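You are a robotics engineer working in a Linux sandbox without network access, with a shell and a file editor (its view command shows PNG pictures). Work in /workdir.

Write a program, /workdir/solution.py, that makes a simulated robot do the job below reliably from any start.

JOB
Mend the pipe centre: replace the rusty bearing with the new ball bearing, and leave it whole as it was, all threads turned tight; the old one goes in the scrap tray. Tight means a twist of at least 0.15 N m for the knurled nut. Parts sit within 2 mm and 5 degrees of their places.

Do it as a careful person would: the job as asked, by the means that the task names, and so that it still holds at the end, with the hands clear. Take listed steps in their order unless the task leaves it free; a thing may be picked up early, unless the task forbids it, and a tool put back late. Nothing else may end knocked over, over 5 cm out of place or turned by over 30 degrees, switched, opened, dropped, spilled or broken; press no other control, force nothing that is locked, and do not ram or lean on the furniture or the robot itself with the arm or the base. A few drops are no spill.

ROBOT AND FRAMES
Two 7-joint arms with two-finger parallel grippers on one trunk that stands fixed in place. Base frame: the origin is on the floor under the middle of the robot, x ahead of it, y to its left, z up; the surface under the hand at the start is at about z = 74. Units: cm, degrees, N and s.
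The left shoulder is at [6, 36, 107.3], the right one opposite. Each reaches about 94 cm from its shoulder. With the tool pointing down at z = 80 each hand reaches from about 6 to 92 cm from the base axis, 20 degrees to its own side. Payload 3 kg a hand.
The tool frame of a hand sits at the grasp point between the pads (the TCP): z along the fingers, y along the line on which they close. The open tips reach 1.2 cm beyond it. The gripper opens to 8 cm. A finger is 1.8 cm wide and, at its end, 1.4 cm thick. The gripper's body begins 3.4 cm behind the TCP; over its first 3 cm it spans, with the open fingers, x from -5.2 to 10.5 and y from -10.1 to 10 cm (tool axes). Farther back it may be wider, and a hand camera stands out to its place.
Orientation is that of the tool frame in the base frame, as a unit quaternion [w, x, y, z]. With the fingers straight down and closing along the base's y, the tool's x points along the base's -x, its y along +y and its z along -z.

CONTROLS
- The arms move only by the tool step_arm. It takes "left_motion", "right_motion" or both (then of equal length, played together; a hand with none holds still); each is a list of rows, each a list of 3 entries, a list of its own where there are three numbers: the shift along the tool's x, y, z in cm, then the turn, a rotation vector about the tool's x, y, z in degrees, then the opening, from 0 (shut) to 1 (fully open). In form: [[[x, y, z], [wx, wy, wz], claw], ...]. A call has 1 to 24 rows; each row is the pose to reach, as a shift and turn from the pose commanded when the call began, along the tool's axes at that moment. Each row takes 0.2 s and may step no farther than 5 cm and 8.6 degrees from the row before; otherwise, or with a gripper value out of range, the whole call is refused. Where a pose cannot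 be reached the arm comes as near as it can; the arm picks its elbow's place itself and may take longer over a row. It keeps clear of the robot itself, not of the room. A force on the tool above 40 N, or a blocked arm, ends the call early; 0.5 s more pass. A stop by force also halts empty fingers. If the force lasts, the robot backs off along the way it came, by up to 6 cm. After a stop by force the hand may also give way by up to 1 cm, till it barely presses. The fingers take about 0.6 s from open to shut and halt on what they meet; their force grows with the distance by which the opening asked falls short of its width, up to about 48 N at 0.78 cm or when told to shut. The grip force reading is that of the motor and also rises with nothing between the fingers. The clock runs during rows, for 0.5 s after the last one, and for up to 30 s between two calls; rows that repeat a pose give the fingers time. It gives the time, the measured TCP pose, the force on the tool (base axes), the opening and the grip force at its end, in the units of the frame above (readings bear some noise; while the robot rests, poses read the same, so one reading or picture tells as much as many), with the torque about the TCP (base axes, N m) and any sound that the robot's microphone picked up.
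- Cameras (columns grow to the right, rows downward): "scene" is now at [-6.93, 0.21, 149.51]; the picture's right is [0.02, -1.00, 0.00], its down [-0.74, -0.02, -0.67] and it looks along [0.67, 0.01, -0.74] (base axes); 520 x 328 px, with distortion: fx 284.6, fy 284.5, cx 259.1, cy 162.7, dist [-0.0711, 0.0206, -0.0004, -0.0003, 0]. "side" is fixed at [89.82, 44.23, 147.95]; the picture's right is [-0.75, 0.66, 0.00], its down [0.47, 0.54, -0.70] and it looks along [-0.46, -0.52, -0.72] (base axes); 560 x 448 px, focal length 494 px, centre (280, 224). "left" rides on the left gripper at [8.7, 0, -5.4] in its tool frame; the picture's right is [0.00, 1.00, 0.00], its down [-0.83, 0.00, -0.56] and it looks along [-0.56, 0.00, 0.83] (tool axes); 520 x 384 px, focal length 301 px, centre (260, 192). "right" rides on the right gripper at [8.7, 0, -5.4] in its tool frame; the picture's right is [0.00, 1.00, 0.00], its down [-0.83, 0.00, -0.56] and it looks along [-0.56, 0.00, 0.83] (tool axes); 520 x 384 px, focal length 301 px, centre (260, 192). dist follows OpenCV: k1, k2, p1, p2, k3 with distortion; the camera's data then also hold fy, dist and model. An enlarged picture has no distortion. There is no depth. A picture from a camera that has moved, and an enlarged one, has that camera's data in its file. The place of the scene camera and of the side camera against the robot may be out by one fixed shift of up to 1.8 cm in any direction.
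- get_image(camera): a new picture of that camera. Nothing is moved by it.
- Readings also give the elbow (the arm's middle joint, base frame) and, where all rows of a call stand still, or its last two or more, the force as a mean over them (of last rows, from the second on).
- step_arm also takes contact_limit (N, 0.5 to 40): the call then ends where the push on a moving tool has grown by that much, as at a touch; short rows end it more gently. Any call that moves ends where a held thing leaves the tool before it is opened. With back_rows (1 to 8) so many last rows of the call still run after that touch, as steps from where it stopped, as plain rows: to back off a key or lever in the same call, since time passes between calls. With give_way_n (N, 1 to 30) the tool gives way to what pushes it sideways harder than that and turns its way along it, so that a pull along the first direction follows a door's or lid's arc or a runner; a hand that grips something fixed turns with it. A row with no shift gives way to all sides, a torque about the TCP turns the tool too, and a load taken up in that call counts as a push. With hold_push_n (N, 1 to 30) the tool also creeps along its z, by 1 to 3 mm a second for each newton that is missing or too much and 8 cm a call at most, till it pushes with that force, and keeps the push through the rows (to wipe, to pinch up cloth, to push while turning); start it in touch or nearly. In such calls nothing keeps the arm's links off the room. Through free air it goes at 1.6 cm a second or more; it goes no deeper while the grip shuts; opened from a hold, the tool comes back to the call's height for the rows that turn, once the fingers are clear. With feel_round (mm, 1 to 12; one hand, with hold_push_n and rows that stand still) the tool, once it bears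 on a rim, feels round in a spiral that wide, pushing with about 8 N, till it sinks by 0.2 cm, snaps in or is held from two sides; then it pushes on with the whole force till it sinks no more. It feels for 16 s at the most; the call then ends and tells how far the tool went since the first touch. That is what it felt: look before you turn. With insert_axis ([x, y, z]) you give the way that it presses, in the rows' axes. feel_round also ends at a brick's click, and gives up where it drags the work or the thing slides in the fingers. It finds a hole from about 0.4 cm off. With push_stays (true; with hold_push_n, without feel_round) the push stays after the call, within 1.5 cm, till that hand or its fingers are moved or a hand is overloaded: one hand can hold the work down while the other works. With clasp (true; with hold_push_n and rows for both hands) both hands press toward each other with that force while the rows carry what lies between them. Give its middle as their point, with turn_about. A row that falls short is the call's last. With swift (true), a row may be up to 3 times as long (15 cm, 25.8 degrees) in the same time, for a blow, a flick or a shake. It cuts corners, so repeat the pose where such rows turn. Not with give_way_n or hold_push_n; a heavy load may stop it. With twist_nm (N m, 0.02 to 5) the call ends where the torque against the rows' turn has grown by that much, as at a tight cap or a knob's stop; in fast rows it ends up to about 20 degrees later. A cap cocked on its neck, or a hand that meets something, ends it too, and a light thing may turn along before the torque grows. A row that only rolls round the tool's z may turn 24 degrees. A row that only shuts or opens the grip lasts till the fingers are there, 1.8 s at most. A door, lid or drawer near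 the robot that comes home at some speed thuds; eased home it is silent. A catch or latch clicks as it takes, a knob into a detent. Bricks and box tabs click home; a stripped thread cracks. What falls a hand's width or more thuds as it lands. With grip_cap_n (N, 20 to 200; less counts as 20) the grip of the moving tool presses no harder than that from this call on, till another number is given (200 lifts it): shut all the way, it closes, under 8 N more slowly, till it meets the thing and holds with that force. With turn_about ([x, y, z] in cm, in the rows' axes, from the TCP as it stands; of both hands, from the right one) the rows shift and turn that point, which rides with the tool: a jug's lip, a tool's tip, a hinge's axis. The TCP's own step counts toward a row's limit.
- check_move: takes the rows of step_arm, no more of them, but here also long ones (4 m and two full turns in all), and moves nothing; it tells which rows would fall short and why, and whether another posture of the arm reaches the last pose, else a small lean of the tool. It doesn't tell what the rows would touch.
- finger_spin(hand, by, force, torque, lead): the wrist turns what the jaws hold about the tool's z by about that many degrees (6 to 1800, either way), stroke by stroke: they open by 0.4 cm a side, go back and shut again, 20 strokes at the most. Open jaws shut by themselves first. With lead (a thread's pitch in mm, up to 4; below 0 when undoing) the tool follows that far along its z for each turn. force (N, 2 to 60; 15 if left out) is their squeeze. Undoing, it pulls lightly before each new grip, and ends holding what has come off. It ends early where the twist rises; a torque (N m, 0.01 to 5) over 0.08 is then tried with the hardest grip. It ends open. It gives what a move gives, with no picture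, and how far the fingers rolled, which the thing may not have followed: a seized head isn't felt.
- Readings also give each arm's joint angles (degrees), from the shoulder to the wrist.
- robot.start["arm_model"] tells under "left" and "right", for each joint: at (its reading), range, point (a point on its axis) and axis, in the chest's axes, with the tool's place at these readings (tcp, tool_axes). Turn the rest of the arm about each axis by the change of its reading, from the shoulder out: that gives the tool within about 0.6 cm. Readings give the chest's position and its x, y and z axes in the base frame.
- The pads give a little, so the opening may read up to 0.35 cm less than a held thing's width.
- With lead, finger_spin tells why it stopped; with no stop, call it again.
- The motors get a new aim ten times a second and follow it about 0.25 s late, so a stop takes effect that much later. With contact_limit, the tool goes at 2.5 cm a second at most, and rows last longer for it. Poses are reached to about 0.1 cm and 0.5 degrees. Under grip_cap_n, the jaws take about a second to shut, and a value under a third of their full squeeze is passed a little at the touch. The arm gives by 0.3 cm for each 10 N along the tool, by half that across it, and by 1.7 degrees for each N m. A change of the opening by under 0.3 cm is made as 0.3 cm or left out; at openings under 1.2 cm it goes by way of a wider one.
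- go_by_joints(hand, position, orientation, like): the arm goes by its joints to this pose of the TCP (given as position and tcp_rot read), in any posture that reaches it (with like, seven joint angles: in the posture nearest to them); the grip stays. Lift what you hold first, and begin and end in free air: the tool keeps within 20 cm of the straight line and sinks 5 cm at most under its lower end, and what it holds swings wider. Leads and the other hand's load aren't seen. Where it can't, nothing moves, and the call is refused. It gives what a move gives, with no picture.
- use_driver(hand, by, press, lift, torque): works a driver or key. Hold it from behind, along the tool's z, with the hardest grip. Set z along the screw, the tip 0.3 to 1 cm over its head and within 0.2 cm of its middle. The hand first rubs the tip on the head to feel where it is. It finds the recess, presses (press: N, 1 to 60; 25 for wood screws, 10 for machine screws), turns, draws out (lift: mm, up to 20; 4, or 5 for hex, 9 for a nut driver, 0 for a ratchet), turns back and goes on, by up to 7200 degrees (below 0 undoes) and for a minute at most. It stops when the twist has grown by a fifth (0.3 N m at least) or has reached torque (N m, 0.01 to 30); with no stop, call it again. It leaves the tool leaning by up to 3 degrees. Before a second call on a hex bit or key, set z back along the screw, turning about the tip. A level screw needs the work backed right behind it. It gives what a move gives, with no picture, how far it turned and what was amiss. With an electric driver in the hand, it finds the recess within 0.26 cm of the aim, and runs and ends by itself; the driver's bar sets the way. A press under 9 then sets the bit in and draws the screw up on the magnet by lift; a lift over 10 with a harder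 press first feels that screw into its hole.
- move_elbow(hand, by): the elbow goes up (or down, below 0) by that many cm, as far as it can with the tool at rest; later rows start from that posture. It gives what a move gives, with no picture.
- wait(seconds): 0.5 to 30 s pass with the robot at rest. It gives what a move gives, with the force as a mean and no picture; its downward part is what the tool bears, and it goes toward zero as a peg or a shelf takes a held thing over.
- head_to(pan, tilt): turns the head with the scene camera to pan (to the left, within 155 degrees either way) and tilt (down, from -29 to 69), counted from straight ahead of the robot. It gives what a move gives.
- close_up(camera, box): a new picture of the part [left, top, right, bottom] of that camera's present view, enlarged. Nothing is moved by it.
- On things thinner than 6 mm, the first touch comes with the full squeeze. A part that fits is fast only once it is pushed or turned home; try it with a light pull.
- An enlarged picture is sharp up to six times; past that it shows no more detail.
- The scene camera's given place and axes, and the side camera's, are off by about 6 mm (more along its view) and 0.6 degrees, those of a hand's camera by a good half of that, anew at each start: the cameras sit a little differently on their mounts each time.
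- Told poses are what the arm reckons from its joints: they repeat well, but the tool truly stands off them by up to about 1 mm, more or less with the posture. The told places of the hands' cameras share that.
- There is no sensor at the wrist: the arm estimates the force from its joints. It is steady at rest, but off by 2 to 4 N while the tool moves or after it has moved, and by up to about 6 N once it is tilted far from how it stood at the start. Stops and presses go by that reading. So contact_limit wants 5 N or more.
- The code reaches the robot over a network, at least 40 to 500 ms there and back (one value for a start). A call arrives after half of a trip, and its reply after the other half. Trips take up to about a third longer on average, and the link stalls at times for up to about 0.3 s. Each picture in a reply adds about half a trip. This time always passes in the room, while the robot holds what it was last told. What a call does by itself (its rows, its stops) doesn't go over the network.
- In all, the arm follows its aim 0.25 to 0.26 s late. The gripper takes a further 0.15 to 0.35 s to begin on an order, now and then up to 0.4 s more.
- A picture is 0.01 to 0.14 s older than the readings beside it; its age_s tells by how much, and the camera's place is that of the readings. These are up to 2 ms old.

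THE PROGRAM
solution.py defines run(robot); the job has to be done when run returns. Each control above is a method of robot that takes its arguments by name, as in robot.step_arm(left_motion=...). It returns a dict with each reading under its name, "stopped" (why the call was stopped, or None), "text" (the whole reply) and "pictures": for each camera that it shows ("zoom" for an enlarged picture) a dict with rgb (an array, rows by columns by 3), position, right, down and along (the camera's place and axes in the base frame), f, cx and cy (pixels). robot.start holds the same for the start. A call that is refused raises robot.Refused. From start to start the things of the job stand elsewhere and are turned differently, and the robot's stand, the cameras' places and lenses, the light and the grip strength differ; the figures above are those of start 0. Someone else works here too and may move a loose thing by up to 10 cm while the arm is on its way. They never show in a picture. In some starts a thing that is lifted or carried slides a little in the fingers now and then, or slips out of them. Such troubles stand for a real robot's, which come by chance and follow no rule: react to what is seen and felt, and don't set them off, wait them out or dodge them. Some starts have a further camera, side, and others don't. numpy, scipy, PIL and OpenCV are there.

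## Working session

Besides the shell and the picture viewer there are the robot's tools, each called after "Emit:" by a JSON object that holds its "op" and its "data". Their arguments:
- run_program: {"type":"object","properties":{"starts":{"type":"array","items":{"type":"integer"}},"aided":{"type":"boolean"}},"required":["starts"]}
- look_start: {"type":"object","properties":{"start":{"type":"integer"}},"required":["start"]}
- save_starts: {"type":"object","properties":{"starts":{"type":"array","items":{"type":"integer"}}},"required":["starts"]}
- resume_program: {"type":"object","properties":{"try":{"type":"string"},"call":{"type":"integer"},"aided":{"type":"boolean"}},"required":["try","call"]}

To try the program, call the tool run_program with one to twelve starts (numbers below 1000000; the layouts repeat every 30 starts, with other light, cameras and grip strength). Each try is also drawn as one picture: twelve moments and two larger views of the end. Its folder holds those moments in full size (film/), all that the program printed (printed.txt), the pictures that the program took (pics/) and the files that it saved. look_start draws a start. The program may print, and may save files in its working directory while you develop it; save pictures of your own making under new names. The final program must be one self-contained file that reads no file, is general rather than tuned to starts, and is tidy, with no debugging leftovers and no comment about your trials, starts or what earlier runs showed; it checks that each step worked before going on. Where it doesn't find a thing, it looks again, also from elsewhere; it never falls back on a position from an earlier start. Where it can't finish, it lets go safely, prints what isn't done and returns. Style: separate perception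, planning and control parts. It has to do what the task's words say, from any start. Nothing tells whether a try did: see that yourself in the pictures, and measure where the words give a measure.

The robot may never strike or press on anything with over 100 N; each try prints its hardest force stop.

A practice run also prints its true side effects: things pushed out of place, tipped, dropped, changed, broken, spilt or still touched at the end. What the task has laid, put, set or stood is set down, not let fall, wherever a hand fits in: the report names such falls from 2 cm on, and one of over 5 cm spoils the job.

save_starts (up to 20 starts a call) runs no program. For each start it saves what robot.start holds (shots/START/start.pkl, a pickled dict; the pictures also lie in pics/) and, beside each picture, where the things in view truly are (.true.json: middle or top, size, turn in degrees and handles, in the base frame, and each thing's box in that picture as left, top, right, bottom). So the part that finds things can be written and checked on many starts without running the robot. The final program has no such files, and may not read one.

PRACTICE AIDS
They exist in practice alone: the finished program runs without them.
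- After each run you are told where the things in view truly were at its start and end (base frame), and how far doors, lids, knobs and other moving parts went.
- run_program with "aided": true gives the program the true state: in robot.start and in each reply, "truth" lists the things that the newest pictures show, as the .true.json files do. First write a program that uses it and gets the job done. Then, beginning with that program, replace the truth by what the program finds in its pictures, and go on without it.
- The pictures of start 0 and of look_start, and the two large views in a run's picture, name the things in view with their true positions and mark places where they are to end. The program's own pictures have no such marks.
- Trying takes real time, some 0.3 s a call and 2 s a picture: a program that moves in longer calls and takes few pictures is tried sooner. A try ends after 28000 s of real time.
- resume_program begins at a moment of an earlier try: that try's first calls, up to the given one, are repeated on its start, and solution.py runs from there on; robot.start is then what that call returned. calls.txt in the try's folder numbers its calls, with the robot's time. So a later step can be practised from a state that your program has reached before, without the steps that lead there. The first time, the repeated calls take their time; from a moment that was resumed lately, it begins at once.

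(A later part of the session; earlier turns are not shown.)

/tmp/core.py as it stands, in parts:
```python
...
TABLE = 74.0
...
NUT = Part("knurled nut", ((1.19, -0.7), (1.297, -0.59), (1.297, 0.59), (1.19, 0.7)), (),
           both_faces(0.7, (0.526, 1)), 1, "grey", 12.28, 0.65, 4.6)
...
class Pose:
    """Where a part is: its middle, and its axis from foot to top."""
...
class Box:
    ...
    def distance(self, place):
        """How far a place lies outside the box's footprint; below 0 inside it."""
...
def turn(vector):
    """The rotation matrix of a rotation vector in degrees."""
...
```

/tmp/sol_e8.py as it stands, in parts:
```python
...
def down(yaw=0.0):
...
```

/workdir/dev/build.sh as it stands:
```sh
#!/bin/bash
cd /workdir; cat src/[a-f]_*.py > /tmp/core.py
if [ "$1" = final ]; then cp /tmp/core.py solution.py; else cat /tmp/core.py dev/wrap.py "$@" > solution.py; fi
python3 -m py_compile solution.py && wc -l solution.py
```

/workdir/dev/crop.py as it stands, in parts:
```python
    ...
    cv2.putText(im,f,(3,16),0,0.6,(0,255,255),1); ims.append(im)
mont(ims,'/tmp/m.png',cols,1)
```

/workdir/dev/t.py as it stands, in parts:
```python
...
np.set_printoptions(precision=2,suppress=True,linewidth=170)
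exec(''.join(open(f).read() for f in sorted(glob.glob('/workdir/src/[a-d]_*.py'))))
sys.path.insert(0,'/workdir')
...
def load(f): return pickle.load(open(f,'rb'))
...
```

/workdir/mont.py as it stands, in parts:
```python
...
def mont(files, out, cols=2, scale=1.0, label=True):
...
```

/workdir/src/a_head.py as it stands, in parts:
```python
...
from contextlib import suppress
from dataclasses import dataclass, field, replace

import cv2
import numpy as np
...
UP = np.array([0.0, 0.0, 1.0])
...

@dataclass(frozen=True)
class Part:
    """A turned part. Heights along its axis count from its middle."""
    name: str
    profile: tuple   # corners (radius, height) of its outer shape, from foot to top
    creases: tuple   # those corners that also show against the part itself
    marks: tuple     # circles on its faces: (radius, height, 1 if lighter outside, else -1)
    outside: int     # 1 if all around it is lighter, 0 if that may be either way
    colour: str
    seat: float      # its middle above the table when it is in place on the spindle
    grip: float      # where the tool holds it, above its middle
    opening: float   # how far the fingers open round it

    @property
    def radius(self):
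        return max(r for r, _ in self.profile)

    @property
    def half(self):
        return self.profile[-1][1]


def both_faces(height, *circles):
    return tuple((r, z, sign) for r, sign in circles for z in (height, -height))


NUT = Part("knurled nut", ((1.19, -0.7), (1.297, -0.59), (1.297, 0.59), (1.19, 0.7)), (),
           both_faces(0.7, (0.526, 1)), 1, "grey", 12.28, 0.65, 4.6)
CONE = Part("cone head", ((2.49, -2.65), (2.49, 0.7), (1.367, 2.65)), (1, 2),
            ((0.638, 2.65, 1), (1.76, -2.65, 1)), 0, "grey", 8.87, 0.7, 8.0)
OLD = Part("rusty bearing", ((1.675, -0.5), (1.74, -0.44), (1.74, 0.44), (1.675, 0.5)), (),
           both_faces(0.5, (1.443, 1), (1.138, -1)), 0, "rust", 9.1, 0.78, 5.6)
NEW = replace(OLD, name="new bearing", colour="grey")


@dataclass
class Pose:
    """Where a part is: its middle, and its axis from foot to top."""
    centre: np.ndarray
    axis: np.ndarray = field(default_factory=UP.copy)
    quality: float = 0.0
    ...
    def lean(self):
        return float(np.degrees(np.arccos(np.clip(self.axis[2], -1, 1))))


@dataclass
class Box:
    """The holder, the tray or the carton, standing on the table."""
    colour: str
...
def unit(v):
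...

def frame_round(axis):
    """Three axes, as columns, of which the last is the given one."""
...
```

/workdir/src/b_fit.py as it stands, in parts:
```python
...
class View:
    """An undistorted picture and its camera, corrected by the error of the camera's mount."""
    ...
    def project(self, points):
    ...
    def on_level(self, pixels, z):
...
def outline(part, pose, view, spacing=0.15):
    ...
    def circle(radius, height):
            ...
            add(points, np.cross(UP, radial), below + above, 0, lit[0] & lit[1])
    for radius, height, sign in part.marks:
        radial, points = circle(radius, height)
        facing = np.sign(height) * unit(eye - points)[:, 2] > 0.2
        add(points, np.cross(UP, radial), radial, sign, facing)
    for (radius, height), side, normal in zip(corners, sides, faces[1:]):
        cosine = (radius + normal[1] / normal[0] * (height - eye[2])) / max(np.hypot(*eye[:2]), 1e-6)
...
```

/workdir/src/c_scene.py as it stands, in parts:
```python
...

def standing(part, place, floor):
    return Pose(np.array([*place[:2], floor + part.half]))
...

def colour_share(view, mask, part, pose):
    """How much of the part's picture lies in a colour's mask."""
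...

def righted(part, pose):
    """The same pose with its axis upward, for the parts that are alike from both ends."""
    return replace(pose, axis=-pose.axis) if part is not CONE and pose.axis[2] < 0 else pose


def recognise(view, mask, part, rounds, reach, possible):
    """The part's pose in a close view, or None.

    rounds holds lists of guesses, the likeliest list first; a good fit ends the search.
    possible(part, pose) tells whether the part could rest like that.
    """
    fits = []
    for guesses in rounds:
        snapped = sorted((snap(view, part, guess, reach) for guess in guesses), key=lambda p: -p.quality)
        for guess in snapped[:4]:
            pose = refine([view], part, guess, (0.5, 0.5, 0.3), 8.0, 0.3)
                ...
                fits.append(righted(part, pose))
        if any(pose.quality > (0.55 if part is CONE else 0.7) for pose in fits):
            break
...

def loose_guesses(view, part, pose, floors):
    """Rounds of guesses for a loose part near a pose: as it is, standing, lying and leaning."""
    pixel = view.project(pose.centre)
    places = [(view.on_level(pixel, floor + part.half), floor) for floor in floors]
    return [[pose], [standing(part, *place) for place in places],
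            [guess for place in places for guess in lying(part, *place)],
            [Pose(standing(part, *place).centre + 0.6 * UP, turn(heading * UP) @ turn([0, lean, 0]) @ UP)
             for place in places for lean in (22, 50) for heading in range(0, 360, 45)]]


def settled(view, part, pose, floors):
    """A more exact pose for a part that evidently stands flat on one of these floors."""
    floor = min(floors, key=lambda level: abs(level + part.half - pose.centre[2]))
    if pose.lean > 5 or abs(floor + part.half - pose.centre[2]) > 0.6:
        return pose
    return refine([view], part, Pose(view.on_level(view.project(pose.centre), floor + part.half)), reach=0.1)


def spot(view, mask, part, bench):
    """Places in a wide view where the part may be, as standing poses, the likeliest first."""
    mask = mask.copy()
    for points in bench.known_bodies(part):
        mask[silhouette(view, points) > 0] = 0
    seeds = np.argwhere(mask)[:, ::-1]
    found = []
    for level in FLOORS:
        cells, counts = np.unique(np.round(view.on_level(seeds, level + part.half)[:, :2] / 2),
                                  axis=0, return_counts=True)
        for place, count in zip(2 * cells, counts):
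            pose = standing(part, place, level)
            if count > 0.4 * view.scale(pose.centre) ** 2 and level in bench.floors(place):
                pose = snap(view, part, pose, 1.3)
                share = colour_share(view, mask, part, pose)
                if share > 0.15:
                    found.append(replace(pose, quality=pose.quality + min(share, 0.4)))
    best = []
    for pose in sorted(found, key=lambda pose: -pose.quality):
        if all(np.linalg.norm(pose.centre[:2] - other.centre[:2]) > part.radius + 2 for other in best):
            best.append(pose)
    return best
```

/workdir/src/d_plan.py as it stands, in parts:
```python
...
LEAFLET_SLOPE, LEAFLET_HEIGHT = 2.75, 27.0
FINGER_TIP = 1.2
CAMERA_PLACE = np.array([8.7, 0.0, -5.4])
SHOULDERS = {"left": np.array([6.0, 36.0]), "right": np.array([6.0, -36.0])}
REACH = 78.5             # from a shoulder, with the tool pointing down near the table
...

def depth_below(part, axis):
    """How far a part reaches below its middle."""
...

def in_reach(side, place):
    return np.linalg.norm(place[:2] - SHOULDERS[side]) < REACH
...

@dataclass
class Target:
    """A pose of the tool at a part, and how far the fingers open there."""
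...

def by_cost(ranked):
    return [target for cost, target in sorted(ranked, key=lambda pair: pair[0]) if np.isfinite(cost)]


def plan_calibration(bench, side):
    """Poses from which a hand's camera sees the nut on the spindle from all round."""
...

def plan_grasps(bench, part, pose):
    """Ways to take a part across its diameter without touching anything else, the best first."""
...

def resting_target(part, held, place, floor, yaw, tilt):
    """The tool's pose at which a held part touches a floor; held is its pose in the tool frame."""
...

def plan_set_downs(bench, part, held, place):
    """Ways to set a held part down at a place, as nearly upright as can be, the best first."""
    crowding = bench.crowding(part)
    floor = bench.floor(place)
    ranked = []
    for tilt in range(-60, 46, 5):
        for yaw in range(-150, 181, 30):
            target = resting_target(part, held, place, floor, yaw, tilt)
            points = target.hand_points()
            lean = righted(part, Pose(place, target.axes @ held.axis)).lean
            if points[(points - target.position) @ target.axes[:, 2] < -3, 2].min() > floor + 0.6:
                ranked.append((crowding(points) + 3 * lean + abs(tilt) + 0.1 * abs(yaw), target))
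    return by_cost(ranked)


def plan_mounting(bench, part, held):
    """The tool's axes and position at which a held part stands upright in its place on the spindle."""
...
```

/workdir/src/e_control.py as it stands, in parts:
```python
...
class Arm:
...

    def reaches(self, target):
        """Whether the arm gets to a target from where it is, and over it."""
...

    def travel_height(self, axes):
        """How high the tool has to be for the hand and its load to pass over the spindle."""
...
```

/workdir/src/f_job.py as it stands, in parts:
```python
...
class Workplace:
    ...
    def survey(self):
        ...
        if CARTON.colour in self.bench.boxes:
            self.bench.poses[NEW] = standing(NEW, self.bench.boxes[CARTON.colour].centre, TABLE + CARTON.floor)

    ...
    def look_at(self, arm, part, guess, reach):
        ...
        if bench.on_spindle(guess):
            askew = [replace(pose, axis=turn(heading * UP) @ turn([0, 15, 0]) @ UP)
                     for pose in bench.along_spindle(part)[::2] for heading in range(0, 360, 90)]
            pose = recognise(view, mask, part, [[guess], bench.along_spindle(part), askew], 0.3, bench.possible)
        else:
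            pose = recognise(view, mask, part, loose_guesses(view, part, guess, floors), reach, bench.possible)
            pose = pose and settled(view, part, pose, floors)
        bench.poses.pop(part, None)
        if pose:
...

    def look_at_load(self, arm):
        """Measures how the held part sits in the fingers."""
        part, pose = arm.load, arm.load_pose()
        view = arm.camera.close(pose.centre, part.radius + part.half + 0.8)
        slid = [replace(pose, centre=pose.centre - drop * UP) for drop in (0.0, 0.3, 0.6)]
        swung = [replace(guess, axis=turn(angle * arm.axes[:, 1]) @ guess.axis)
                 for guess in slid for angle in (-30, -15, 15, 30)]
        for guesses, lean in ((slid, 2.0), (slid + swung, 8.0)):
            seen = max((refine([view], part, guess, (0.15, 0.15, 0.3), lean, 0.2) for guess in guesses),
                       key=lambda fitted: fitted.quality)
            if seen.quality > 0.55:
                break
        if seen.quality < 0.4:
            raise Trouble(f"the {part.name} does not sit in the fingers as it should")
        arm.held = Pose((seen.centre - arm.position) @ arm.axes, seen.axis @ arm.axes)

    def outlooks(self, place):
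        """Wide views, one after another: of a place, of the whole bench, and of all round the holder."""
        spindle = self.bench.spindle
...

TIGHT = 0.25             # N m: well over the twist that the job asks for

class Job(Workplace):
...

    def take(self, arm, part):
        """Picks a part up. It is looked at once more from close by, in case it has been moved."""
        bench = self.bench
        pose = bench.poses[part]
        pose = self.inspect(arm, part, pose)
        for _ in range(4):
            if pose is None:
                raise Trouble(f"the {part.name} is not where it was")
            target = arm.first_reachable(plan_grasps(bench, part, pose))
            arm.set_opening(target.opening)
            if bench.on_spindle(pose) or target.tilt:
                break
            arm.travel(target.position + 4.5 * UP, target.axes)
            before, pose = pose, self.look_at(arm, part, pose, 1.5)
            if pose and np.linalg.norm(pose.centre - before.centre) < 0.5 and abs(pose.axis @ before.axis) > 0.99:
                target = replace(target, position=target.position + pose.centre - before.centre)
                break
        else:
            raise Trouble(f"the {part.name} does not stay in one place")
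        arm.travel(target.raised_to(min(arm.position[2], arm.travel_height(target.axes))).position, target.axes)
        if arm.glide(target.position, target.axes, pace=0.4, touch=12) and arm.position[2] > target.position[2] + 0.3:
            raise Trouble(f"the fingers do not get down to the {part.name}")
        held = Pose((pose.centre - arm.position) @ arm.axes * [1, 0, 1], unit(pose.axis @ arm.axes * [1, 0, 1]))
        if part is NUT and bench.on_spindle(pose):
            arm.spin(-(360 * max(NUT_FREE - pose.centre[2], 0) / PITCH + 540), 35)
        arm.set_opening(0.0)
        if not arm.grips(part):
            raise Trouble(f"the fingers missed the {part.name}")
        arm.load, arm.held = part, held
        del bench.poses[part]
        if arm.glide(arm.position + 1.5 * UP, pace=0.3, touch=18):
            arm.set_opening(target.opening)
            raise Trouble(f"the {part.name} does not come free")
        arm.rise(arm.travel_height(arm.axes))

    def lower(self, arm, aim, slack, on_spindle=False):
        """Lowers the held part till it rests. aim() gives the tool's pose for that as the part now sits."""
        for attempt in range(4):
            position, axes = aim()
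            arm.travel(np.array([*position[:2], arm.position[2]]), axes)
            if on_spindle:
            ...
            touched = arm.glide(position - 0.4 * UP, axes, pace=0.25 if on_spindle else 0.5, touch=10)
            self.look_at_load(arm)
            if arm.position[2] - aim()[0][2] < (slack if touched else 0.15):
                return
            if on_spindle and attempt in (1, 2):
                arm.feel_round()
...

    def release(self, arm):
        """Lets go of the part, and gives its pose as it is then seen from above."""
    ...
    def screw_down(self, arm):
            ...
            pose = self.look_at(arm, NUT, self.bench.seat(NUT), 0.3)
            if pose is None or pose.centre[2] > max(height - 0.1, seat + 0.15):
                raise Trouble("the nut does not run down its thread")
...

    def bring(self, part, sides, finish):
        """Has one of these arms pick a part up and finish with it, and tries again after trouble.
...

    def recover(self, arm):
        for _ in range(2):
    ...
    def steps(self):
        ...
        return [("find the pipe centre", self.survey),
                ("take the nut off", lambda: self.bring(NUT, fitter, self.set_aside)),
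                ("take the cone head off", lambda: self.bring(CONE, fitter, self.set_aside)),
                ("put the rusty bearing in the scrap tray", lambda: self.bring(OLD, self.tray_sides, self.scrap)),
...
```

```bash
cd /workdir; cat > dev/ds.py <<'EOF'
exec(open('/workdir/dev/t.py').read())
import re
def samples(pattern,name,kinds=('look','load')):
    for d in sorted(glob.glob('/workdir/runs/'+pattern)):
        if not os.path.exists(d+'/log.txt'): continue
        mounts={}
        for l in open(d+'/log.txt'):
            m=re.search(r'cal (\w+) \[([^\]]*)\]',l)
            if m: mounts[m[1]]=np.array(m[2].split(),float)
            m=re.search(r'p(\d+) (look \w|load) '+name+r' (?:\[[^\]]*\] )?\[([^\]]*)\] lean ([\d.]+) q ([\d.]+) true \[([^\]]*)\] (\d+)',l)
            if m and m[2][:4] in kinds:
                r=load(f'{d}/p{int(m[1]):03d}.pkl'); v=View(r['full'],mounts.get(r['side'],np.zeros(6)))
                yield d[14:]+':'+m[1],m[2][:4],v,np.array(m[3].split(),float),np.array(m[6].split(','),float),int(m[7])
EOF
cat > dev/t10.py <<'EOF'
exec(open('/workdir/dev/ds.py').read())
RING=replace(NUT,marks=())
ims=[]
for tag,kind,v,c,t,tilt in samples('018_start[35]','knurled nut'):
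    if tilt!=180 or len(ims)>=10: continue
    p=refine([v],RING,Pose(c),(0.3,0.3,0.3 if kind=='load' else 0.01),0.01,0.1)
    a=np.radians(np.arange(0,360,1.)); rr=np.arange(0.3,1.3,0.005)
    az=np.arctan2(*(v.eye-p.centre)[1::-1])
    pts=np.stack([rr[:,None]*np.cos(a+az),rr[:,None]*np.sin(a+az),0.7+0*rr[:,None]*a],-1)+p.centre
    im=v.sample(v.project(pts)); im=np.clip(im[...,::-1]**0.7*7,0,255).astype(np.uint8).copy()
    for r in (0.5,0.6,0.7): cv2.line(im,(0,int((r-.3)/.005)),(12,int((r-.3)/.005)),(0,0,255))
    cv2.putText(im,tag+kind,(20,190),0,0.5,(0,255,255),1); ims.append(im)
for tag,kind,v,c,t,tilt in samples('018_start13','knurled nut'):
    if len(ims)>=16: continue
    p=refine([v],RING,Pose(c),(0.3,0.3,0.3 if kind=='load' else 0.01),0.01,0.1)
    az=np.arctan2(*(v.eye-p.centre)[1::-1])
    pts=np.stack([rr[:,None]*np.cos(a+az),rr[:,None]*np.sin(a+az),0.7+0*rr[:,None]*a],-1)+p.centre
    im=v.sample(v.project(pts)); im=np.clip(im[...,::-1]**0.7*7,0,255).astype(np.uint8).copy()
    cv2.putText(im,tag+kind,(20,190),0,0.5,(0,255,255),1); ims.append(im)
mont(ims,'/tmp/m.png',4,1)
EOF
rm -f /tmp/m.png; python3 dev/t10.py
```

```text
(no output)
```

View /tmp/m.png

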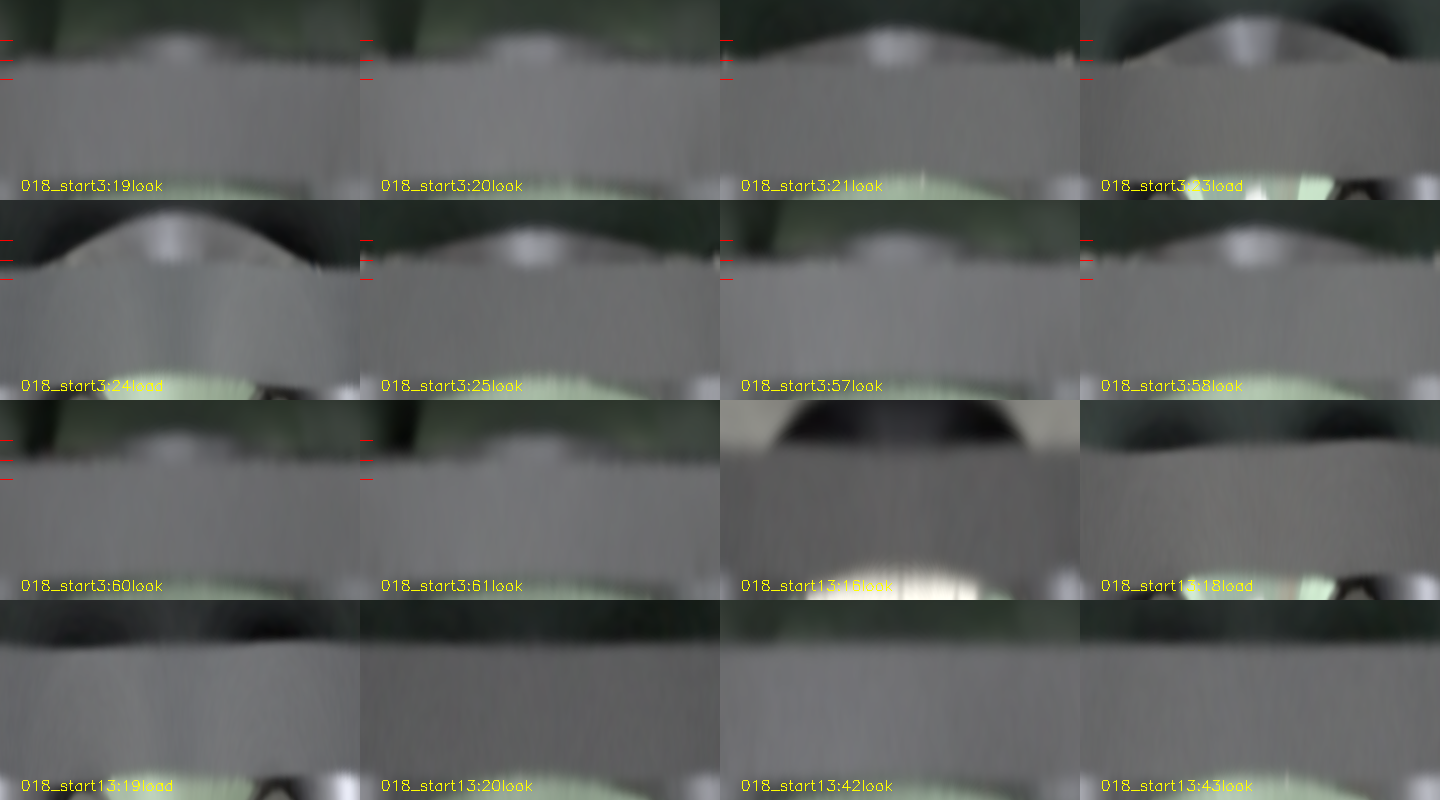

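```bash
cd /workdir; cat > dev/ed.py <<'EOF'
def sub(p,a,b):
    p='/workdir/src/'+p; s=open(p).read(); assert s.count(a)==1,(p,a,s.count(a)); open(p,'w').write(s.replace(a,b))
def between(p,a,b,new):
    p='/workdir/src/'+p; s=open(p).read(); i=s.index(a); j=s.index(b,i) if b else len(s); open(p,'w').write(s[:i]+new+s[j:])
A,B,C,D,E,F='a_head.py','b_fit.py','c_scene.py','d_plan.py','e_control.py','f_job.py'
EOF
python3 - <<'EOF'
exec(open('/workdir/dev/ed.py').read())
between(A,'@dataclass(frozen=True)\nclass Part:','@dataclass\nclass Pose','''@dataclass(frozen=True)
class Mark:
    """A circle on a face of a part."""
    radius: float
    height: float
    sign: int = 1    # 1 if it is lighter outside, else -1
    half: int = 0    # 1 if only its half nearer to the eye shows, -1 if only the other


@dataclass(frozen=True)
class Part:
    """A turned part. Heights along its axis count from its middle."""
    name: str
    profile: tuple   # corners (radius, height) of its outer shape, from foot to top
    marks: tuple
    seat: float      # its middle above the table when it is in place on the spindle
    grip: float      # where the tool holds it, above its middle
    opening: float   # how far the fingers open round it
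    colour: str = "grey"
    creases: tuple = ()   # those corners that also show against the part itself
    outside: int = 0      # 1 if all around it is lighter, 0 if that may be either way
    reversible: bool = False

    @property
    def radius(self):
        return max(r for r, _ in self.profile)

    @property
    def half(self):
        return self.profile[-1][1]


# The nut takes the thread only with its countersunk face down.
NUT = Part("knurled nut", ((1.19, -0.7), (1.297, -0.59), (1.297, 0.59), (1.19, 0.7)),
           (Mark(0.526, 0.7), Mark(0.62, -0.7, half=1), Mark(0.526, -0.6, half=-1)),
           seat=12.28, grip=0.65, opening=4.6, outside=1)
CONE = Part("cone head", ((2.49, -2.65), (2.49, 0.7), (1.367, 2.65)), (Mark(0.638, 2.65), Mark(1.76, -2.65)),
            seat=8.87, grip=0.7, opening=8.0, creases=(1, 2))
NEW = Part("new bearing", ((1.675, -0.5), (1.74, -0.44), (1.74, 0.44), (1.675, 0.5)),
           tuple(Mark(r, z, sign) for r, sign in ((1.443, 1), (1.138, -1)) for z in (0.5, -0.5)),
           seat=9.1, grip=0.78, opening=5.6, reversible=True)
OLD = replace(NEW, name="rusty bearing", colour="rust")


''')
sub(A,'''        return float(np.degrees(np.arccos(np.clip(self.axis[2], -1, 1))))
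''','''        return float(np.degrees(np.arccos(np.clip(self.axis[2], -1, 1))))

    @property
    def overturned(self):
        return replace(self, axis=-self.axis)
''')
sub(B,'''    for radius, height, sign in part.marks:
        radial, points = circle(radius, height)
        facing = np.sign(height) * unit(eye - points)[:, 2] > 0.2
        add(points, np.cross(UP, radial), radial, sign, facing)
''','''    for mark in part.marks:
        radial, points = circle(mark.radius, mark.height)
        facing = np.sign(mark.height) * unit(eye - points)[:, 2] > 0.2
        add(points, np.cross(UP, radial), radial, mark.sign, facing & (mark.half * (radial @ eye) >= 0))
''')
between(C,'def righted(','def recognise(','''def righted(part, pose):
    """The same pose, with its axis upward if the part is alike from both ends."""
    return pose.overturned if part.reversible and pose.axis[2] < 0 else pose


def refine_either_way(view, part, guess, *limits):
    """Like refine, but the nut's pose is turned over if its other face is what the view shows."""
    pose = refine([view], part, guess, *limits)
    if part is NUT:
        other = refine([view], part, guess.overturned, *limits)
        return other if other.quality > pose.quality + 0.03 else pose
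    return pose


''')
EOF
cat > dev/t11.py <<'EOF'
exec(open('/workdir/dev/ds.py').read())
res={}
for tag,kind,v,c,t,tilt in samples('01[578]_start*','knurled nut'):
    if np.linalg.norm(c-t)>0.5 or 10<tilt<170: continue
    s=1 if tilt<90 else -1
    key=(kind,'spindle' if 85<c[2]<88 else 'table' if c[2]<80 else 'air',s)
    if len(res.get(key,[]))>14: continue
    out=[]
    for lim in (((0.5,0.5,0.3),8.0,0.3),((0.3,0.3,0.01),0.01,0.15)) if kind=='look' else (((0.15,0.15,0.3),2.0,0.2),((0.15,0.15,0.3),0.5,0.2)):
        a,b=[refine([v],NUT,Pose(c+[.03,-.03,0],k*s*UP),*lim) for k in (1,-1)]
        out+=[a.quality,a.quality-b.quality]
    res.setdefault(key,[]).append(out)
for k,a in sorted(res.items()): a=np.array(a); print(k,len(a),'mean',a.mean(0),'min',a.min(0))
EOF
python3 dev/t11.py
```

```text
('load', 'air', -1) 15 mean [0.78 0.12 0.76 0.17] min [0.72 0.05 0.65 0.11]
('load', 'air', 1) 15 mean [0.8  0.25 0.8  0.26] min [0.69 0.15 0.71 0.22]
('load', 'spindle', -1) 12 mean [0.7  0.1  0.61 0.02] min [ 0.55  0.    0.49 -0.16]
('load', 'spindle', 1) 15 mean [0.78 0.25 0.78 0.27] min [0.73 0.19 0.73 0.24]
('load', 'table', -1) 5 mean [0.69 0.14 0.67 0.15] min [0.67 0.08 0.59 0.02]
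('load', 'table', 1) 15 mean [0.71 0.14 0.71 0.22] min [0.61 0.06 0.61 0.14]
('look', 'spindle', -1) 15 mean [0.75 0.13 0.68 0.1 ] min [ 0.7   0.02  0.58 -0.01]
('look', 'spindle', 1) 15 mean [0.72 0.1  0.74 0.17] min [ 0.52 -0.07  0.67  0.15]
('look', 'table', -1) 15 mean [0.9  0.05 0.88 0.19] min [0.85 0.02 0.84 0.16]
('look', 'table', 1) 15 mean [0.92 0.11 0.91 0.22] min [0.88 0.05 0.85 0.14]
```

```bash
cd /workdir; python3 - <<'EOF'
exec(open('/workdir/dev/ed.py').read())
sub(A,'''    reversible: bool = False
''','''    rests: tuple = (0, 90, 180)   # the leans at which it lies still on a level floor
    reversible: bool = False
''')
sub(A,'''seat=8.87, grip=0.7, opening=8.0, creases=(1, 2))''','''seat=8.87, grip=0.7, opening=8.0, creases=(1, 2), rests=(0, 90, 120, 180))''')
sub(A,'''grip=0.78, opening=5.6, reversible=True)''','''grip=0.78, opening=5.6, rests=(0, 90), reversible=True)''')
sub(A,'''        return self.profile[-1][1]

''','''        return self.profile[-1][1]

    def depth(self, axis):
        """How far the part reaches below its middle when its axis points this way."""
        return max(r * np.hypot(axis[0], axis[1]) - z * axis[2] for r, z in self.profile)

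''')
sub(A,'''    @property
    def overturned''','''    @property
    def heading(self):
        return float(np.degrees(np.arctan2(self.axis[1], self.axis[0])))

    @property
    def overturned''')
sub(A,'''def frame_round''','''def leaning(lean, heading):
    """A direction that leans from the vertical toward a heading."""
    return turn(heading * UP) @ turn([0, lean, 0]) @ UP


def frame_round''')
between(D,'def depth_below','def in_reach','')
import re
for f in (D,E,F):
    p='/workdir/src/'+f; s=open(p).read(); s=re.sub(r'depth_below\(([\w.]+), ',r'\1.depth(',s); open(p,'w').write(s)
between(C,'def standing(','def colour_share','''def resting(part, place, floor, lean=0, heading=0):
    """The part's pose as it touches a floor at a place."""
    axis = leaning(lean, heading)
    return Pose(np.array([*place[:2], floor + part.depth(axis)]), axis)


''')
between(C,'def refine_either_way','def recognise(','')
sub(C,'''(0.55 if part is CONE else 0.7)''','''(0.66 if part is CONE else 0.72)''')
between(C,'def loose_guesses','def spot(','''def loose_guesses(view, part, pose, floors):
    """Rounds of guesses for a loose part that shows near a pose: as it is, flat, on its side, propped up."""
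    def guesses(leans, step):
        poses = [resting(part, pose.centre, floor, lean, heading) for floor in floors for lean in leans
                 for heading in range(0, 360 if lean % 180 else 1, step)]
        return [replace(p, centre=view.on_level(view.project(pose.centre), p.centre[2])) for p in poses]

    flat = [lean for lean in part.rests if lean % 180 == 0]
    sideways = [guesses([lean], 15) for lean in part.rests if lean not in flat]
    return [[pose], guesses(flat, 360), *sideways, guesses((22, 50), 45), guesses((130, 158), 45)]


def either_way(part, pose, fit_from, doubt=0.0):
    """The result of fit_from(pose), or, for the nut, that for its other way up if this fits better.

    By doubt the fit with the nut's top face upward has to be the better one.
    """
    if part is not NUT:
        return fit_from(pose)
    ways = [(fit_from(pose), 0.03), (fit_from(pose.overturned), 0.0)]
    return max(ways, key=lambda way: way[0].quality + way[1] - doubt * (way[0].lean < 10))[0]


def settled(view, part, pose, floors):
    """A more exact pose for a part that evidently rests on one of these floors, with nothing to prop it."""
    lean = min(part.rests, key=lambda rest: abs(rest - pose.lean))
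    rest = min((resting(part, pose.centre, floor, lean, pose.heading) for floor in floors),
               key=lambda guess: abs(guess.centre[2] - pose.centre[2]))
    if abs(lean - pose.lean) > 8 or abs(rest.centre[2] - pose.centre[2]) > 0.6:
        return pose

    def fit_from(guess):
        def arrange(unknowns):
            return Pose(guess.centre + [*unknowns[:2], 0], turn(unknowns[2] * UP) @ guess.axis)

        unknowns, quality = fit([view], part, arrange, (1.0, 1.0, 5.0), 0.12)
        return replace(arrange(unknowns), quality=quality)

    rest.centre = view.on_level(view.project(pose.centre), rest.centre[2])
    better = either_way(part, rest, fit_from)
    return better if better.quality > pose.quality - 0.15 else pose


''')
sub(C,'standing(part, place, level)','resting(part, place, level)')
sub(F,'standing(NEW,','resting(NEW,')
sub(F,'''turn(heading * UP) @ turn([0, 15, 0]) @ UP''','''leaning(15, heading)''')
sub(F,'''askew], 0.3, bench.possible)
''','''askew], 0.3, bench.possible)
            if pose and part is NUT and min(pose.lean, 180 - pose.lean) < 8:
                pose = either_way(part, Pose(pose.centre), lambda way: refine(
                    [view], part, way, (0.3, 0.3, 0.3), 0.3, 0.15), doubt=0.09)
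''')
sub(F,'''        arm.held = Pose((seen.centre''','''        seen = either_way(part, replace(seen, axis=pose.axis) if seen.axis @ pose.axis > 0.99 else seen,
                          lambda way: refine([view], part, way, (0.15, 0.15, 0.3), 1.5, 0.2)) if part is NUT else seen
        arm.held = Pose((seen.centre''')
between(D,'def plan_grasps','def resting_target','''def lean_left(axis):
    """How near to upright a part can be set down that has this axis in the tool frame."""
    lean = np.degrees(np.arctan2(axis[0], -axis[2]))
    return max(0.0, lean + TILTS[0] + 5, -lean - TILTS[-1])


def plan_grasps(bench, part, pose):
    """Ways to take a part across its diameter without touching anything else, the best first.

    A part that is not upright is taken with a tilt that helps to stand it up.
    """
    if bench.on_spindle(pose) and abs(pose.axis[2]) > 0.97:
        return [Target(pose.centre + part.grip * UP, 0, 0, part.opening)]
    crowding = bench.crowding(part)
    floor = pose.centre[2] - part.depth(pose.axis)
    yaws = [(pose.heading + way + 180) % 360 - 180 for way in (0, 180)]
    waist = pose.centre + np.mean([z for r, z in part.profile if r == part.radius]) * pose.axis
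    if abs(pose.axis[2]) > 0.94:
        yaws += range(-165, 181, 15)
    point = pose.centre + part.grip * UP if pose.lean < 20 else waist + 0.3 * UP
    ranked = []
    for yaw, tilt, opening in product(yaws, TILTS[1::2] + (0,), (part.opening, 2 * part.radius + 0.9)):
        target = Target(point, yaw, tilt, opening).clear_of(floor)
        axis = pose.axis @ target.axes
        turning = min(map(lean_left, (axis, -axis) if part.reversible else (axis,)))
        cost = 3 * abs(tilt) if pose.lean < 20 else 0.7 * abs(tilt) + 4 * turning
        cost += 0.15 * abs(yaw) + 5 * (part.opening - opening) + 300 * max(abs(axis[1]) - 0.05, 0)
        ranked.append((cost + crowding(target.hand_points()), target))
    return by_cost(ranked)


''')
between(D,'def plan_set_downs','def plan_mounting','''def plan_set_downs(bench, part, held, place):
    """Ways to set a held part down at a place, the best first: nearly upright, else on its side."""
    crowding = bench.crowding(part)
    floor = bench.floor(place)
    ranked = []
    for yaw, tilt in product(range(-150, 181, 30), TILTS):
        target = resting_target(part, held, place, floor, yaw, tilt)
        lean = righted(part, Pose(place, target.axes @ held.axis)).lean
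        cost = 3 * lean if lean < 33 else 200 + 8 * abs(lean - 90)
        ranked.append((cost + abs(tilt) + 0.1 * abs(yaw) + crowding(target.hand_points()), target))
    return by_cost(ranked)


''')
sub(D,'''FINGER_TIP = 1.2
''','''FINGER_TIP = 1.2
TILTS = tuple(range(-60, 21, 5))   # the hand's tilts that keep its body and camera off the table
''')
sub(A,'''from dataclasses import dataclass, field, replace
''','''from dataclasses import dataclass, field, replace
from itertools import product
''')
EOF
grep -n "TILTS\[1::2\]" src/*.py; python3 -c "print(tuple(range(-60,21,5))[1::2])"; grep -n "def crowding" -A16 src/d_plan.py
```

```text
src/d_plan.py:237:    for yaw, tilt, opening in product(yaws, TILTS[1::2] + (0,), (part.opening, 2 * part.radius + 0.9)):
(-55, -45, -35, -25, -15, -5, 5, 15)
138:    def crowding(self, without):
139-        """A function that tells how tight it is for some points: 0 if free, infinite if they touch."""
140-        heights = self.heights(without)
141-        maps = [(cv2.dilate(heights, cv2.getStructuringElement(cv2.MORPH_ELLIPSE, (size, size))), cost)
142-                for size, cost in ((3, np.inf), (7, 60.0), (15, 25.0))]
143-
144-        def cost_of(points):
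145-            column, row = np.clip(np.round((points[:, :2] - MAP_CORNER) / CELL).astype(int),
146-                                  0, np.array(MAP_SHAPE[::-1]) - 1).T
147-            return next((cost for grown, cost in maps if np.any(points[:, 2] < grown[row, column])), 0.0)
148-
149-        return cost_of
150-
151-    def free_spots(self, part, sides):
152-        """Places on the bare table where a part can wait within reach of these arms, the best first."""
153-        others = [pose.centre[:2] for other, pose in self.poses.items() if other is not part]
154-        ranked = []
```

```bash
cd /workdir; python3 - <<'EOF'
exec(open('/workdir/dev/ed.py').read())
sub(D,'''product(yaws, TILTS[1::2] + (0,), (part.opening, 2 * part.radius + 0.9))''','''product(yaws, GRASP_TILTS, (part.opening, 2 * part.radius + 0.9))''')
sub(D,'''off the table
''','''off the table
GRASP_TILTS = (-55, -45, -30, -15, 0, 10, 20)
''')
between(F,'    def look_at_load','    def outlooks','''    def look_at_load(self, arm):
        """Measures how the held part sits in the fingers."""
        part, pose = arm.load, arm.load_pose()
        view = arm.camera.close(pose.centre, part.radius + part.half + 0.8)
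        slid = [replace(pose, centre=pose.centre - drop * UP) for drop in (0.0, 0.3, 0.6)]
        swung = [replace(guess, axis=turn(angle * arm.axes[:, 1]) @ guess.axis)
                 for guess in slid for angle in (-30, -15, 15, 30)]
        for guesses, lean in ((slid, 1.5), (slid + swung, 8.0)):
            fits = [either_way(part, guess, lambda way: refine([view], part, way, (0.15, 0.15, 0.3), lean, 0.2))
                    for guess in guesses]
            seen = max(fits, key=lambda fitted: fitted.quality)
            if seen.quality > 0.55:
                break
        if seen.quality < 0.4:
            raise Trouble(f"the {part.name} does not sit in the fingers as it should")
        arm.held = Pose((seen.centre - arm.position) @ arm.axes, seen.axis @ arm.axes)

''')
between(F,'    def take(self','    def release(','''    def take(self, arm, part):
        """Picks a part up. It is looked at once more from close by, in case it has been moved."""
        pose, target = self.aim_at(arm, part)
        above = target.raised_to(min(arm.position[2], arm.travel_height(target.axes)))
        arm.travel(above.position, target.axes)
        arm.descend(target.position, target.axes, 0.0)
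        if arm.position[2] > target.position[2] + 0.3:
            raise Trouble(f"the fingers do not get down to the {part.name}")
        between = np.array([1, 0, 1])
        held = Pose((pose.centre - arm.position) @ arm.axes * between, unit(pose.axis @ arm.axes * between))
        if part is NUT and self.bench.on_spindle(pose):
            arm.spin(-(360 * max(NUT_FREE - pose.centre[2], 0) / PITCH + 540), 35)
        arm.set_opening(0.0)
        if not arm.grips(part):
            raise Trouble(f"the fingers missed the {part.name}")
        arm.load, arm.held = part, held
        del self.bench.poses[part]
        if arm.glide(arm.position + 1.5 * UP, pace=0.3, touch=18):
            arm.set_opening(target.opening)
            raise Trouble(f"the {part.name} does not come free")
        arm.rise(arm.travel_height(arm.axes))

    def aim_at(self, arm, part):
        """Brings the open hand near a part. Gives the part's pose, and the tool's for gripping it."""
        pose = self.inspect(arm, part, self.bench.poses[part])
        for _ in range(4):
            if pose is None:
                raise Trouble(f"the {part.name} is not where it was")
            target = arm.first_reachable(plan_grasps(self.bench, part, pose))
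            arm.set_opening(target.opening)
            if self.bench.on_spindle(pose) or target.tilt < -20:
                return pose, target
            arm.travel(target.position + 4.5 * UP, target.axes)
            before, pose = pose, self.look_at(arm, part, pose, 1.5)
            if pose and np.linalg.norm(pose.centre - before.centre) < 0.5 and pose.axis @ before.axis > 0.99:
                floor = pose.centre[2] - part.depth(pose.axis)
                moved = replace(target, position=target.position + pose.centre - before.centre)
                return pose, moved.clear_of(floor)
        raise Trouble(f"the {part.name} does not stay in one place")

    def lower(self, arm, aim, slack, on_spindle=False):
        """Lowers the held part till it rests. aim() gives the tool's pose for that as the part now sits."""
        for attempt in range(4):
            position, axes = aim()
            arm.travel(np.array([*position[:2], arm.position[2]]), axes)
            if on_spindle:
                arm.glide(np.array([*position[:2], arm.position[2]]), axes)
            touched = arm.descend(position, axes, 0.35, pace=0.25 if on_spindle else 0.5)
            self.look_at_load(arm)
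            if arm.position[2] - aim()[0][2] < (slack if touched else 0.15):
                return
            if on_spindle and attempt in (1, 2):
                arm.feel_round()
        raise Trouble(f"the {arm.load.name} does not go down to its place")

''')
sub(E,'''    def reaches(self''','''    def descend(self, position, axes, beyond, pace=0.4):
        """Goes down to a pose and so far beyond it, the last stretch slowly. Tells whether a touch ended it."""
        if self.position[2] > position[2] + 1.2 and self.glide(position + 0.8 * UP, axes, pace, touch=10):
            return True
        return self.glide(position - beyond * UP, axes, pace=0.15, touch=10)

    def reaches(self''')
between(F,'    def bring(self','    def recover(','''    def bring(self, part, sides, finish=None):
        """Has one of these arms pick a part up and finish with it, and tries again after trouble.

        A part that is not upright, or that only the other arm reaches, is first stood on a free spot.
        With nothing to finish, the part is left on such a spot.
        """
        place, trouble = self.bench.spindle, None
        for _ in range(ATTEMPTS):
            arm = None
            try:
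                if part not in self.bench.poses:
                    self.search(part, place)
                if finish is None and self.bench.waits_well(part, self.fitter):
                    return
                place = self.bench.poses[part].centre
                arm = self.arm_for(place, sides())
                self.take(arm, part)
                if finish and arm.side in sides() and (part is OLD or arm.holds_upright()):
                    return finish(arm)
                self.set_aside(arm, sides())
            except Trouble as error:
                trouble = error
                print(f"Trying again: {trouble}.")
                if arm:
                    self.recover(arm)
                    place = arm.position
        raise Failure(trouble or f"the {part.name} cannot be stood upright")

''')
sub(F,'''TIGHT = 0.25 ''','''ATTEMPTS = 16
TIGHT = 0.25 ''')
sub(F,'''self.bring(NUT, fitter, self.set_aside)''','''self.bring(NUT, fitter)''')
sub(F,'''self.bring(CONE, fitter, self.set_aside)''','''self.bring(CONE, fitter)''')
sub(F,'''        self.look_at_load(arm)
        self.lower(arm, lambda: plan_mounting''','''        self.look_at_load(arm)
        if not arm.holds_upright():
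            raise Trouble(f"the {part.name} is not upright in the fingers")
        self.lower(arm, lambda: plan_mounting''')
sub(F,'''            if pose is None or pose.centre[2] > max(height - 0.1, seat + 0.15):''','''            if pose is None or pose.lean > 10 or pose.centre[2] > max(height - 0.1, seat + 0.15):''')
sub(E,'''    def travel_height(''','''    def holds_upright(self):
        """Whether the held part stands upright while the tool points down."""
        return righted(self.load, Pose(self.position, pointing_down() @ self.held.axis)).lean < 6

    def travel_height(''')
between(D,'    def free_spots','@dataclass\nclass Target','''    def room_at(self, place, part):
        """How far a place is from the nearest thing but this part."""
        return min([box.distance(place) for box in self.boxes.values()]
                   + [np.linalg.norm(place[:2] - pose.centre[:2]) - other.radius
                      for other, pose in self.poses.items() if other is not part]
                   + [-depth_in(self.leaflet, place), depth_in(self.table, place) - 2])

    def waits_well(self, part, side):
        """Whether a part stands upright on the table, out of the way and within an arm's reach."""
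        pose = self.poses[part]
        return pose.lean < 5 and self.room_at(pose.centre, part) > 5 and in_reach(side, pose.centre)

    def free_spots(self, part, sides):
        """Places on the bare table where a part can wait within reach of these arms, the best first."""
        ranked = []
        for place in np.mgrid[-28:-7:2.0, -36:37:2.0].reshape(2, -1).T + self.spindle:
            room = self.room_at(place, part)
            stretch = max(np.linalg.norm(place - SHOULDERS[side]) for side in sides)
            if room > 6.5 and place[0] > 32 and stretch < REACH - 2:
                ranked.append((np.linalg.norm(place - self.spindle) + 2 * max(0, 12 - room)
                               + 2 * max(0, stretch - (REACH - 15)), place))
        return by_cost(ranked)


''')
sub(D,'''def by_cost(ranked):
    return [target for cost, target in sorted(ranked, key=lambda pair: pair[0]) if np.isfinite(cost)]


''','')
sub(D,'''def in_reach(''','''def by_cost(ranked):
    return [choice for cost, choice in sorted(ranked, key=lambda pair: pair[0]) if np.isfinite(cost)]


def in_reach(''')
EOF
cat > dev/probe.py <<'EOF'

def _run(robot):
    job=Job(robot); job.survey(); arm=job.use('right'); b=job.bench
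    arm.set_opening(5.0)
    for tilt in (20,25,30,35,-45,-55,-65,-75):
        ax=pointing_down(0 if tilt>0 else 180,tilt)
        p=np.array([42.,-10,82]); arm.glide(p+[0,0,6],ax); arm.glide(p,ax)
        t=arm.glide(np.array([42.,-10,75.0]),ax,pace=0.15,touch=8)
        print('tilt',tilt,t,arm.position[2]-TABLE,'model',-(hand_shape(5.0)@ax.T)[:,2].min())
        arm.glide(p+[0,0,6],ax)
    arm.glide(p+[0,0,12],pointing_down())
    # turn the new bearing over
    pose=job.inspect(arm,NEW,b.poses[NEW])
    job.take(arm,NEW); job.set_aside(arm)
    for k in range(2):
        pose=b.poses[NEW]
        if k==0: t=Target(pose.centre+0.3*UP,0,20,5.6).clear_of(TABLE)
        else: t=Target(pose.centre+0.3*UP,0,20,5.6).clear_of(TABLE)
        arm.set_opening(5.6); arm.travel(t.position+4.5*UP,t.axes); job.look_at(arm,NEW,pose,1.5); arm.descend(t.position,t.axes,0)
        held=Pose((pose.centre-arm.position)@arm.axes*[1,0,1],unit(pose.axis@arm.axes*[1,0,1]))
        arm.set_opening(0); arm.load,arm.held=NEW,held; del b.poses[NEW]; arm.rise(82); job.look_at_load(arm)
        g=resting_target(NEW,arm.held,pose.centre,TABLE,0,-60); arm.glide(g.position+5*UP,g.axes)
        job.lower(arm,lambda:(resting_target(NEW,arm.held,pose.centre,TABLE,0,-60).position,g.axes),0.6)
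        print(job.release(arm))
        robot.wait(seconds=10); print(job.inspect(arm,NEW,b.poses[NEW]))
    job.take(arm,NEW); job.look_at_load(arm); job.set_aside(arm)
EOF
dev/build.sh dev/probe.py
```

```text
1593 solution.py
```

Emit:
{"op": "run_program", "data": {"starts": [0,13], "aided": true}}

```text
start 0: the program crashed; ended at 228 s after 92 calls; force stops 0; side effects: none; picture: runs/019_start0/film.png
truly, at the start (base frame, cm): ball bearing middle [63.5, -29.0, 76.5], turned -91.0 degrees; cone head middle [57.0, -5.0, 82.8], turned -90.0 degrees; knurled nut middle [57.0, -5.0, 86.3], turned -90.0 degrees; scrap top [55.0, 20.0, 74.4], turned -87.0 degrees; scrap tray middle [55.0, 20.0, 75.4], turned -87.0 degrees; bearing carton middle [63.5, -29.0, 75.0], turned -97.0 degrees
truly, at the end (base frame, cm): ball bearing middle [63.5, -29.0, 76.5], turned -91.0 degrees; cone head middle [57.0, -5.0, 82.8], turned -90.0 degrees; knurled nut middle [57.0, -5.0, 86.3], turned -90.0 degrees; scrap top [55.0, 20.0, 74.4], turned -87.0 degrees; bearing carton middle [63.5, -29.0, 75.0], turned -97.0 degrees; scrap tray middle [55.0, 20.0, 75.4], turned -87.0 degrees; leaflet middle [82.9, -1.8, 87.3], turned -86.0 degrees
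tilt 20 True 1.480000000000004 model 1.4354492739361917
tilt 25 True 1.519999999999996 model 1.8087111075564528
tilt 30 True 1.519999999999996 model 2.8823085463760196
tilt 35 True 1.519999999999996 model 3.933969876772182
tilt -45 True 1.5100000000000051 model 1.4849242404917498
tilt -55 True 1.6099999999999994 model 1.4255285634813477
tilt -65 True 2.8299999999999983 model 1.9103295957617021
tilt -75 True 3.8400000000000034 model 2.948545461606682
calls 92 pics 15 real 74 []
Traceback (most recent call last):
  File "solution.py", line 1565, in run
    try: _run(_Robot(robot))
         ~~~~^^^^^^^^^^^^^^^
  File "solution.py", line 1578, in _run
    arm.glide(p+[0,0,12],pointing_down())
    ~~~~~~~~~^^^^^^^^^^^^^^^^^^^^^^^^^^^^
  File "solution.py", line 971, in glide
    raise Trouble(f"the {self.side} arm does not get where it should")
<run_path>.Trouble: the right arm does not get where it should

start 13: the program crashed; ended at 202 s after 91 calls; force stops 1, the hardest at 40 N; side effects: none; picture: runs/019_start13/film.png
truly, at the start (base frame, cm): ball bearing middle [74.4, -29.0, 76.5], turned -98.0 degrees; cone head middle [72.0, -5.0, 82.8], turned -90.0 degrees; knurled nut middle [72.0, -5.0, 86.3], turned -90.0 degrees; scrap top [70.0, 20.0, 74.4], turned -87.0 degrees; bearing carton middle [74.4, -29.0, 75.0], turned -104.0 degrees; scrap tray middle [70.0, 20.0, 75.4], turned -87.0 degrees
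truly, at the end (base frame, cm): ball bearing middle [74.4, -29.0, 76.5], turned -98.0 degrees; cone head middle [72.0, -5.0, 82.8], turned -90.0 degrees; knurled nut middle [72.0, -5.0, 86.3], turned -90.0 degrees; scrap top [70.0, 20.0, 74.4], turned -87.0 degrees; bearing carton middle [74.4, -29.0, 75.0], turned -104.0 degrees; scrap tray middle [70.0, 20.0, 75.4], turned -87.0 degrees
tilt 20 True 1.4699999999999989 model 1.4354492739361917
tilt 25 True 1.5 model 1.8087111075564528
tilt 30 True 1.519999999999996 model 2.8823085463760196
tilt 35 True 1.5100000000000051 model 3.933969876772182
tilt -45 True 1.5 model 1.4849242404917498
tilt -55 True 1.6099999999999994 model 1.4255285634813477
tilt -65 True 2.760000000000005 model 1.9103295957617021
tilt -75 True 3.8499999999999943 model 2.948545461606682
calls 91 pics 15 real 69 []
Traceback (most recent call last):
  File "solution.py", line 1565, in run
    try: _run(_Robot(robot))
         ~~~~^^^^^^^^^^^^^^^
  File "solution.py", line 1578, in _run
    arm.glide(p+[0,0,12],pointing_down())
    ~~~~~~~~~^^^^^^^^^^^^^^^^^^^^^^^^^^^^
  File "solution.py", line 971, in glide
    raise Trouble(f"the {self.side} arm does not get where it should")
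<run_path>.Trouble: the right arm does not get where it should
```

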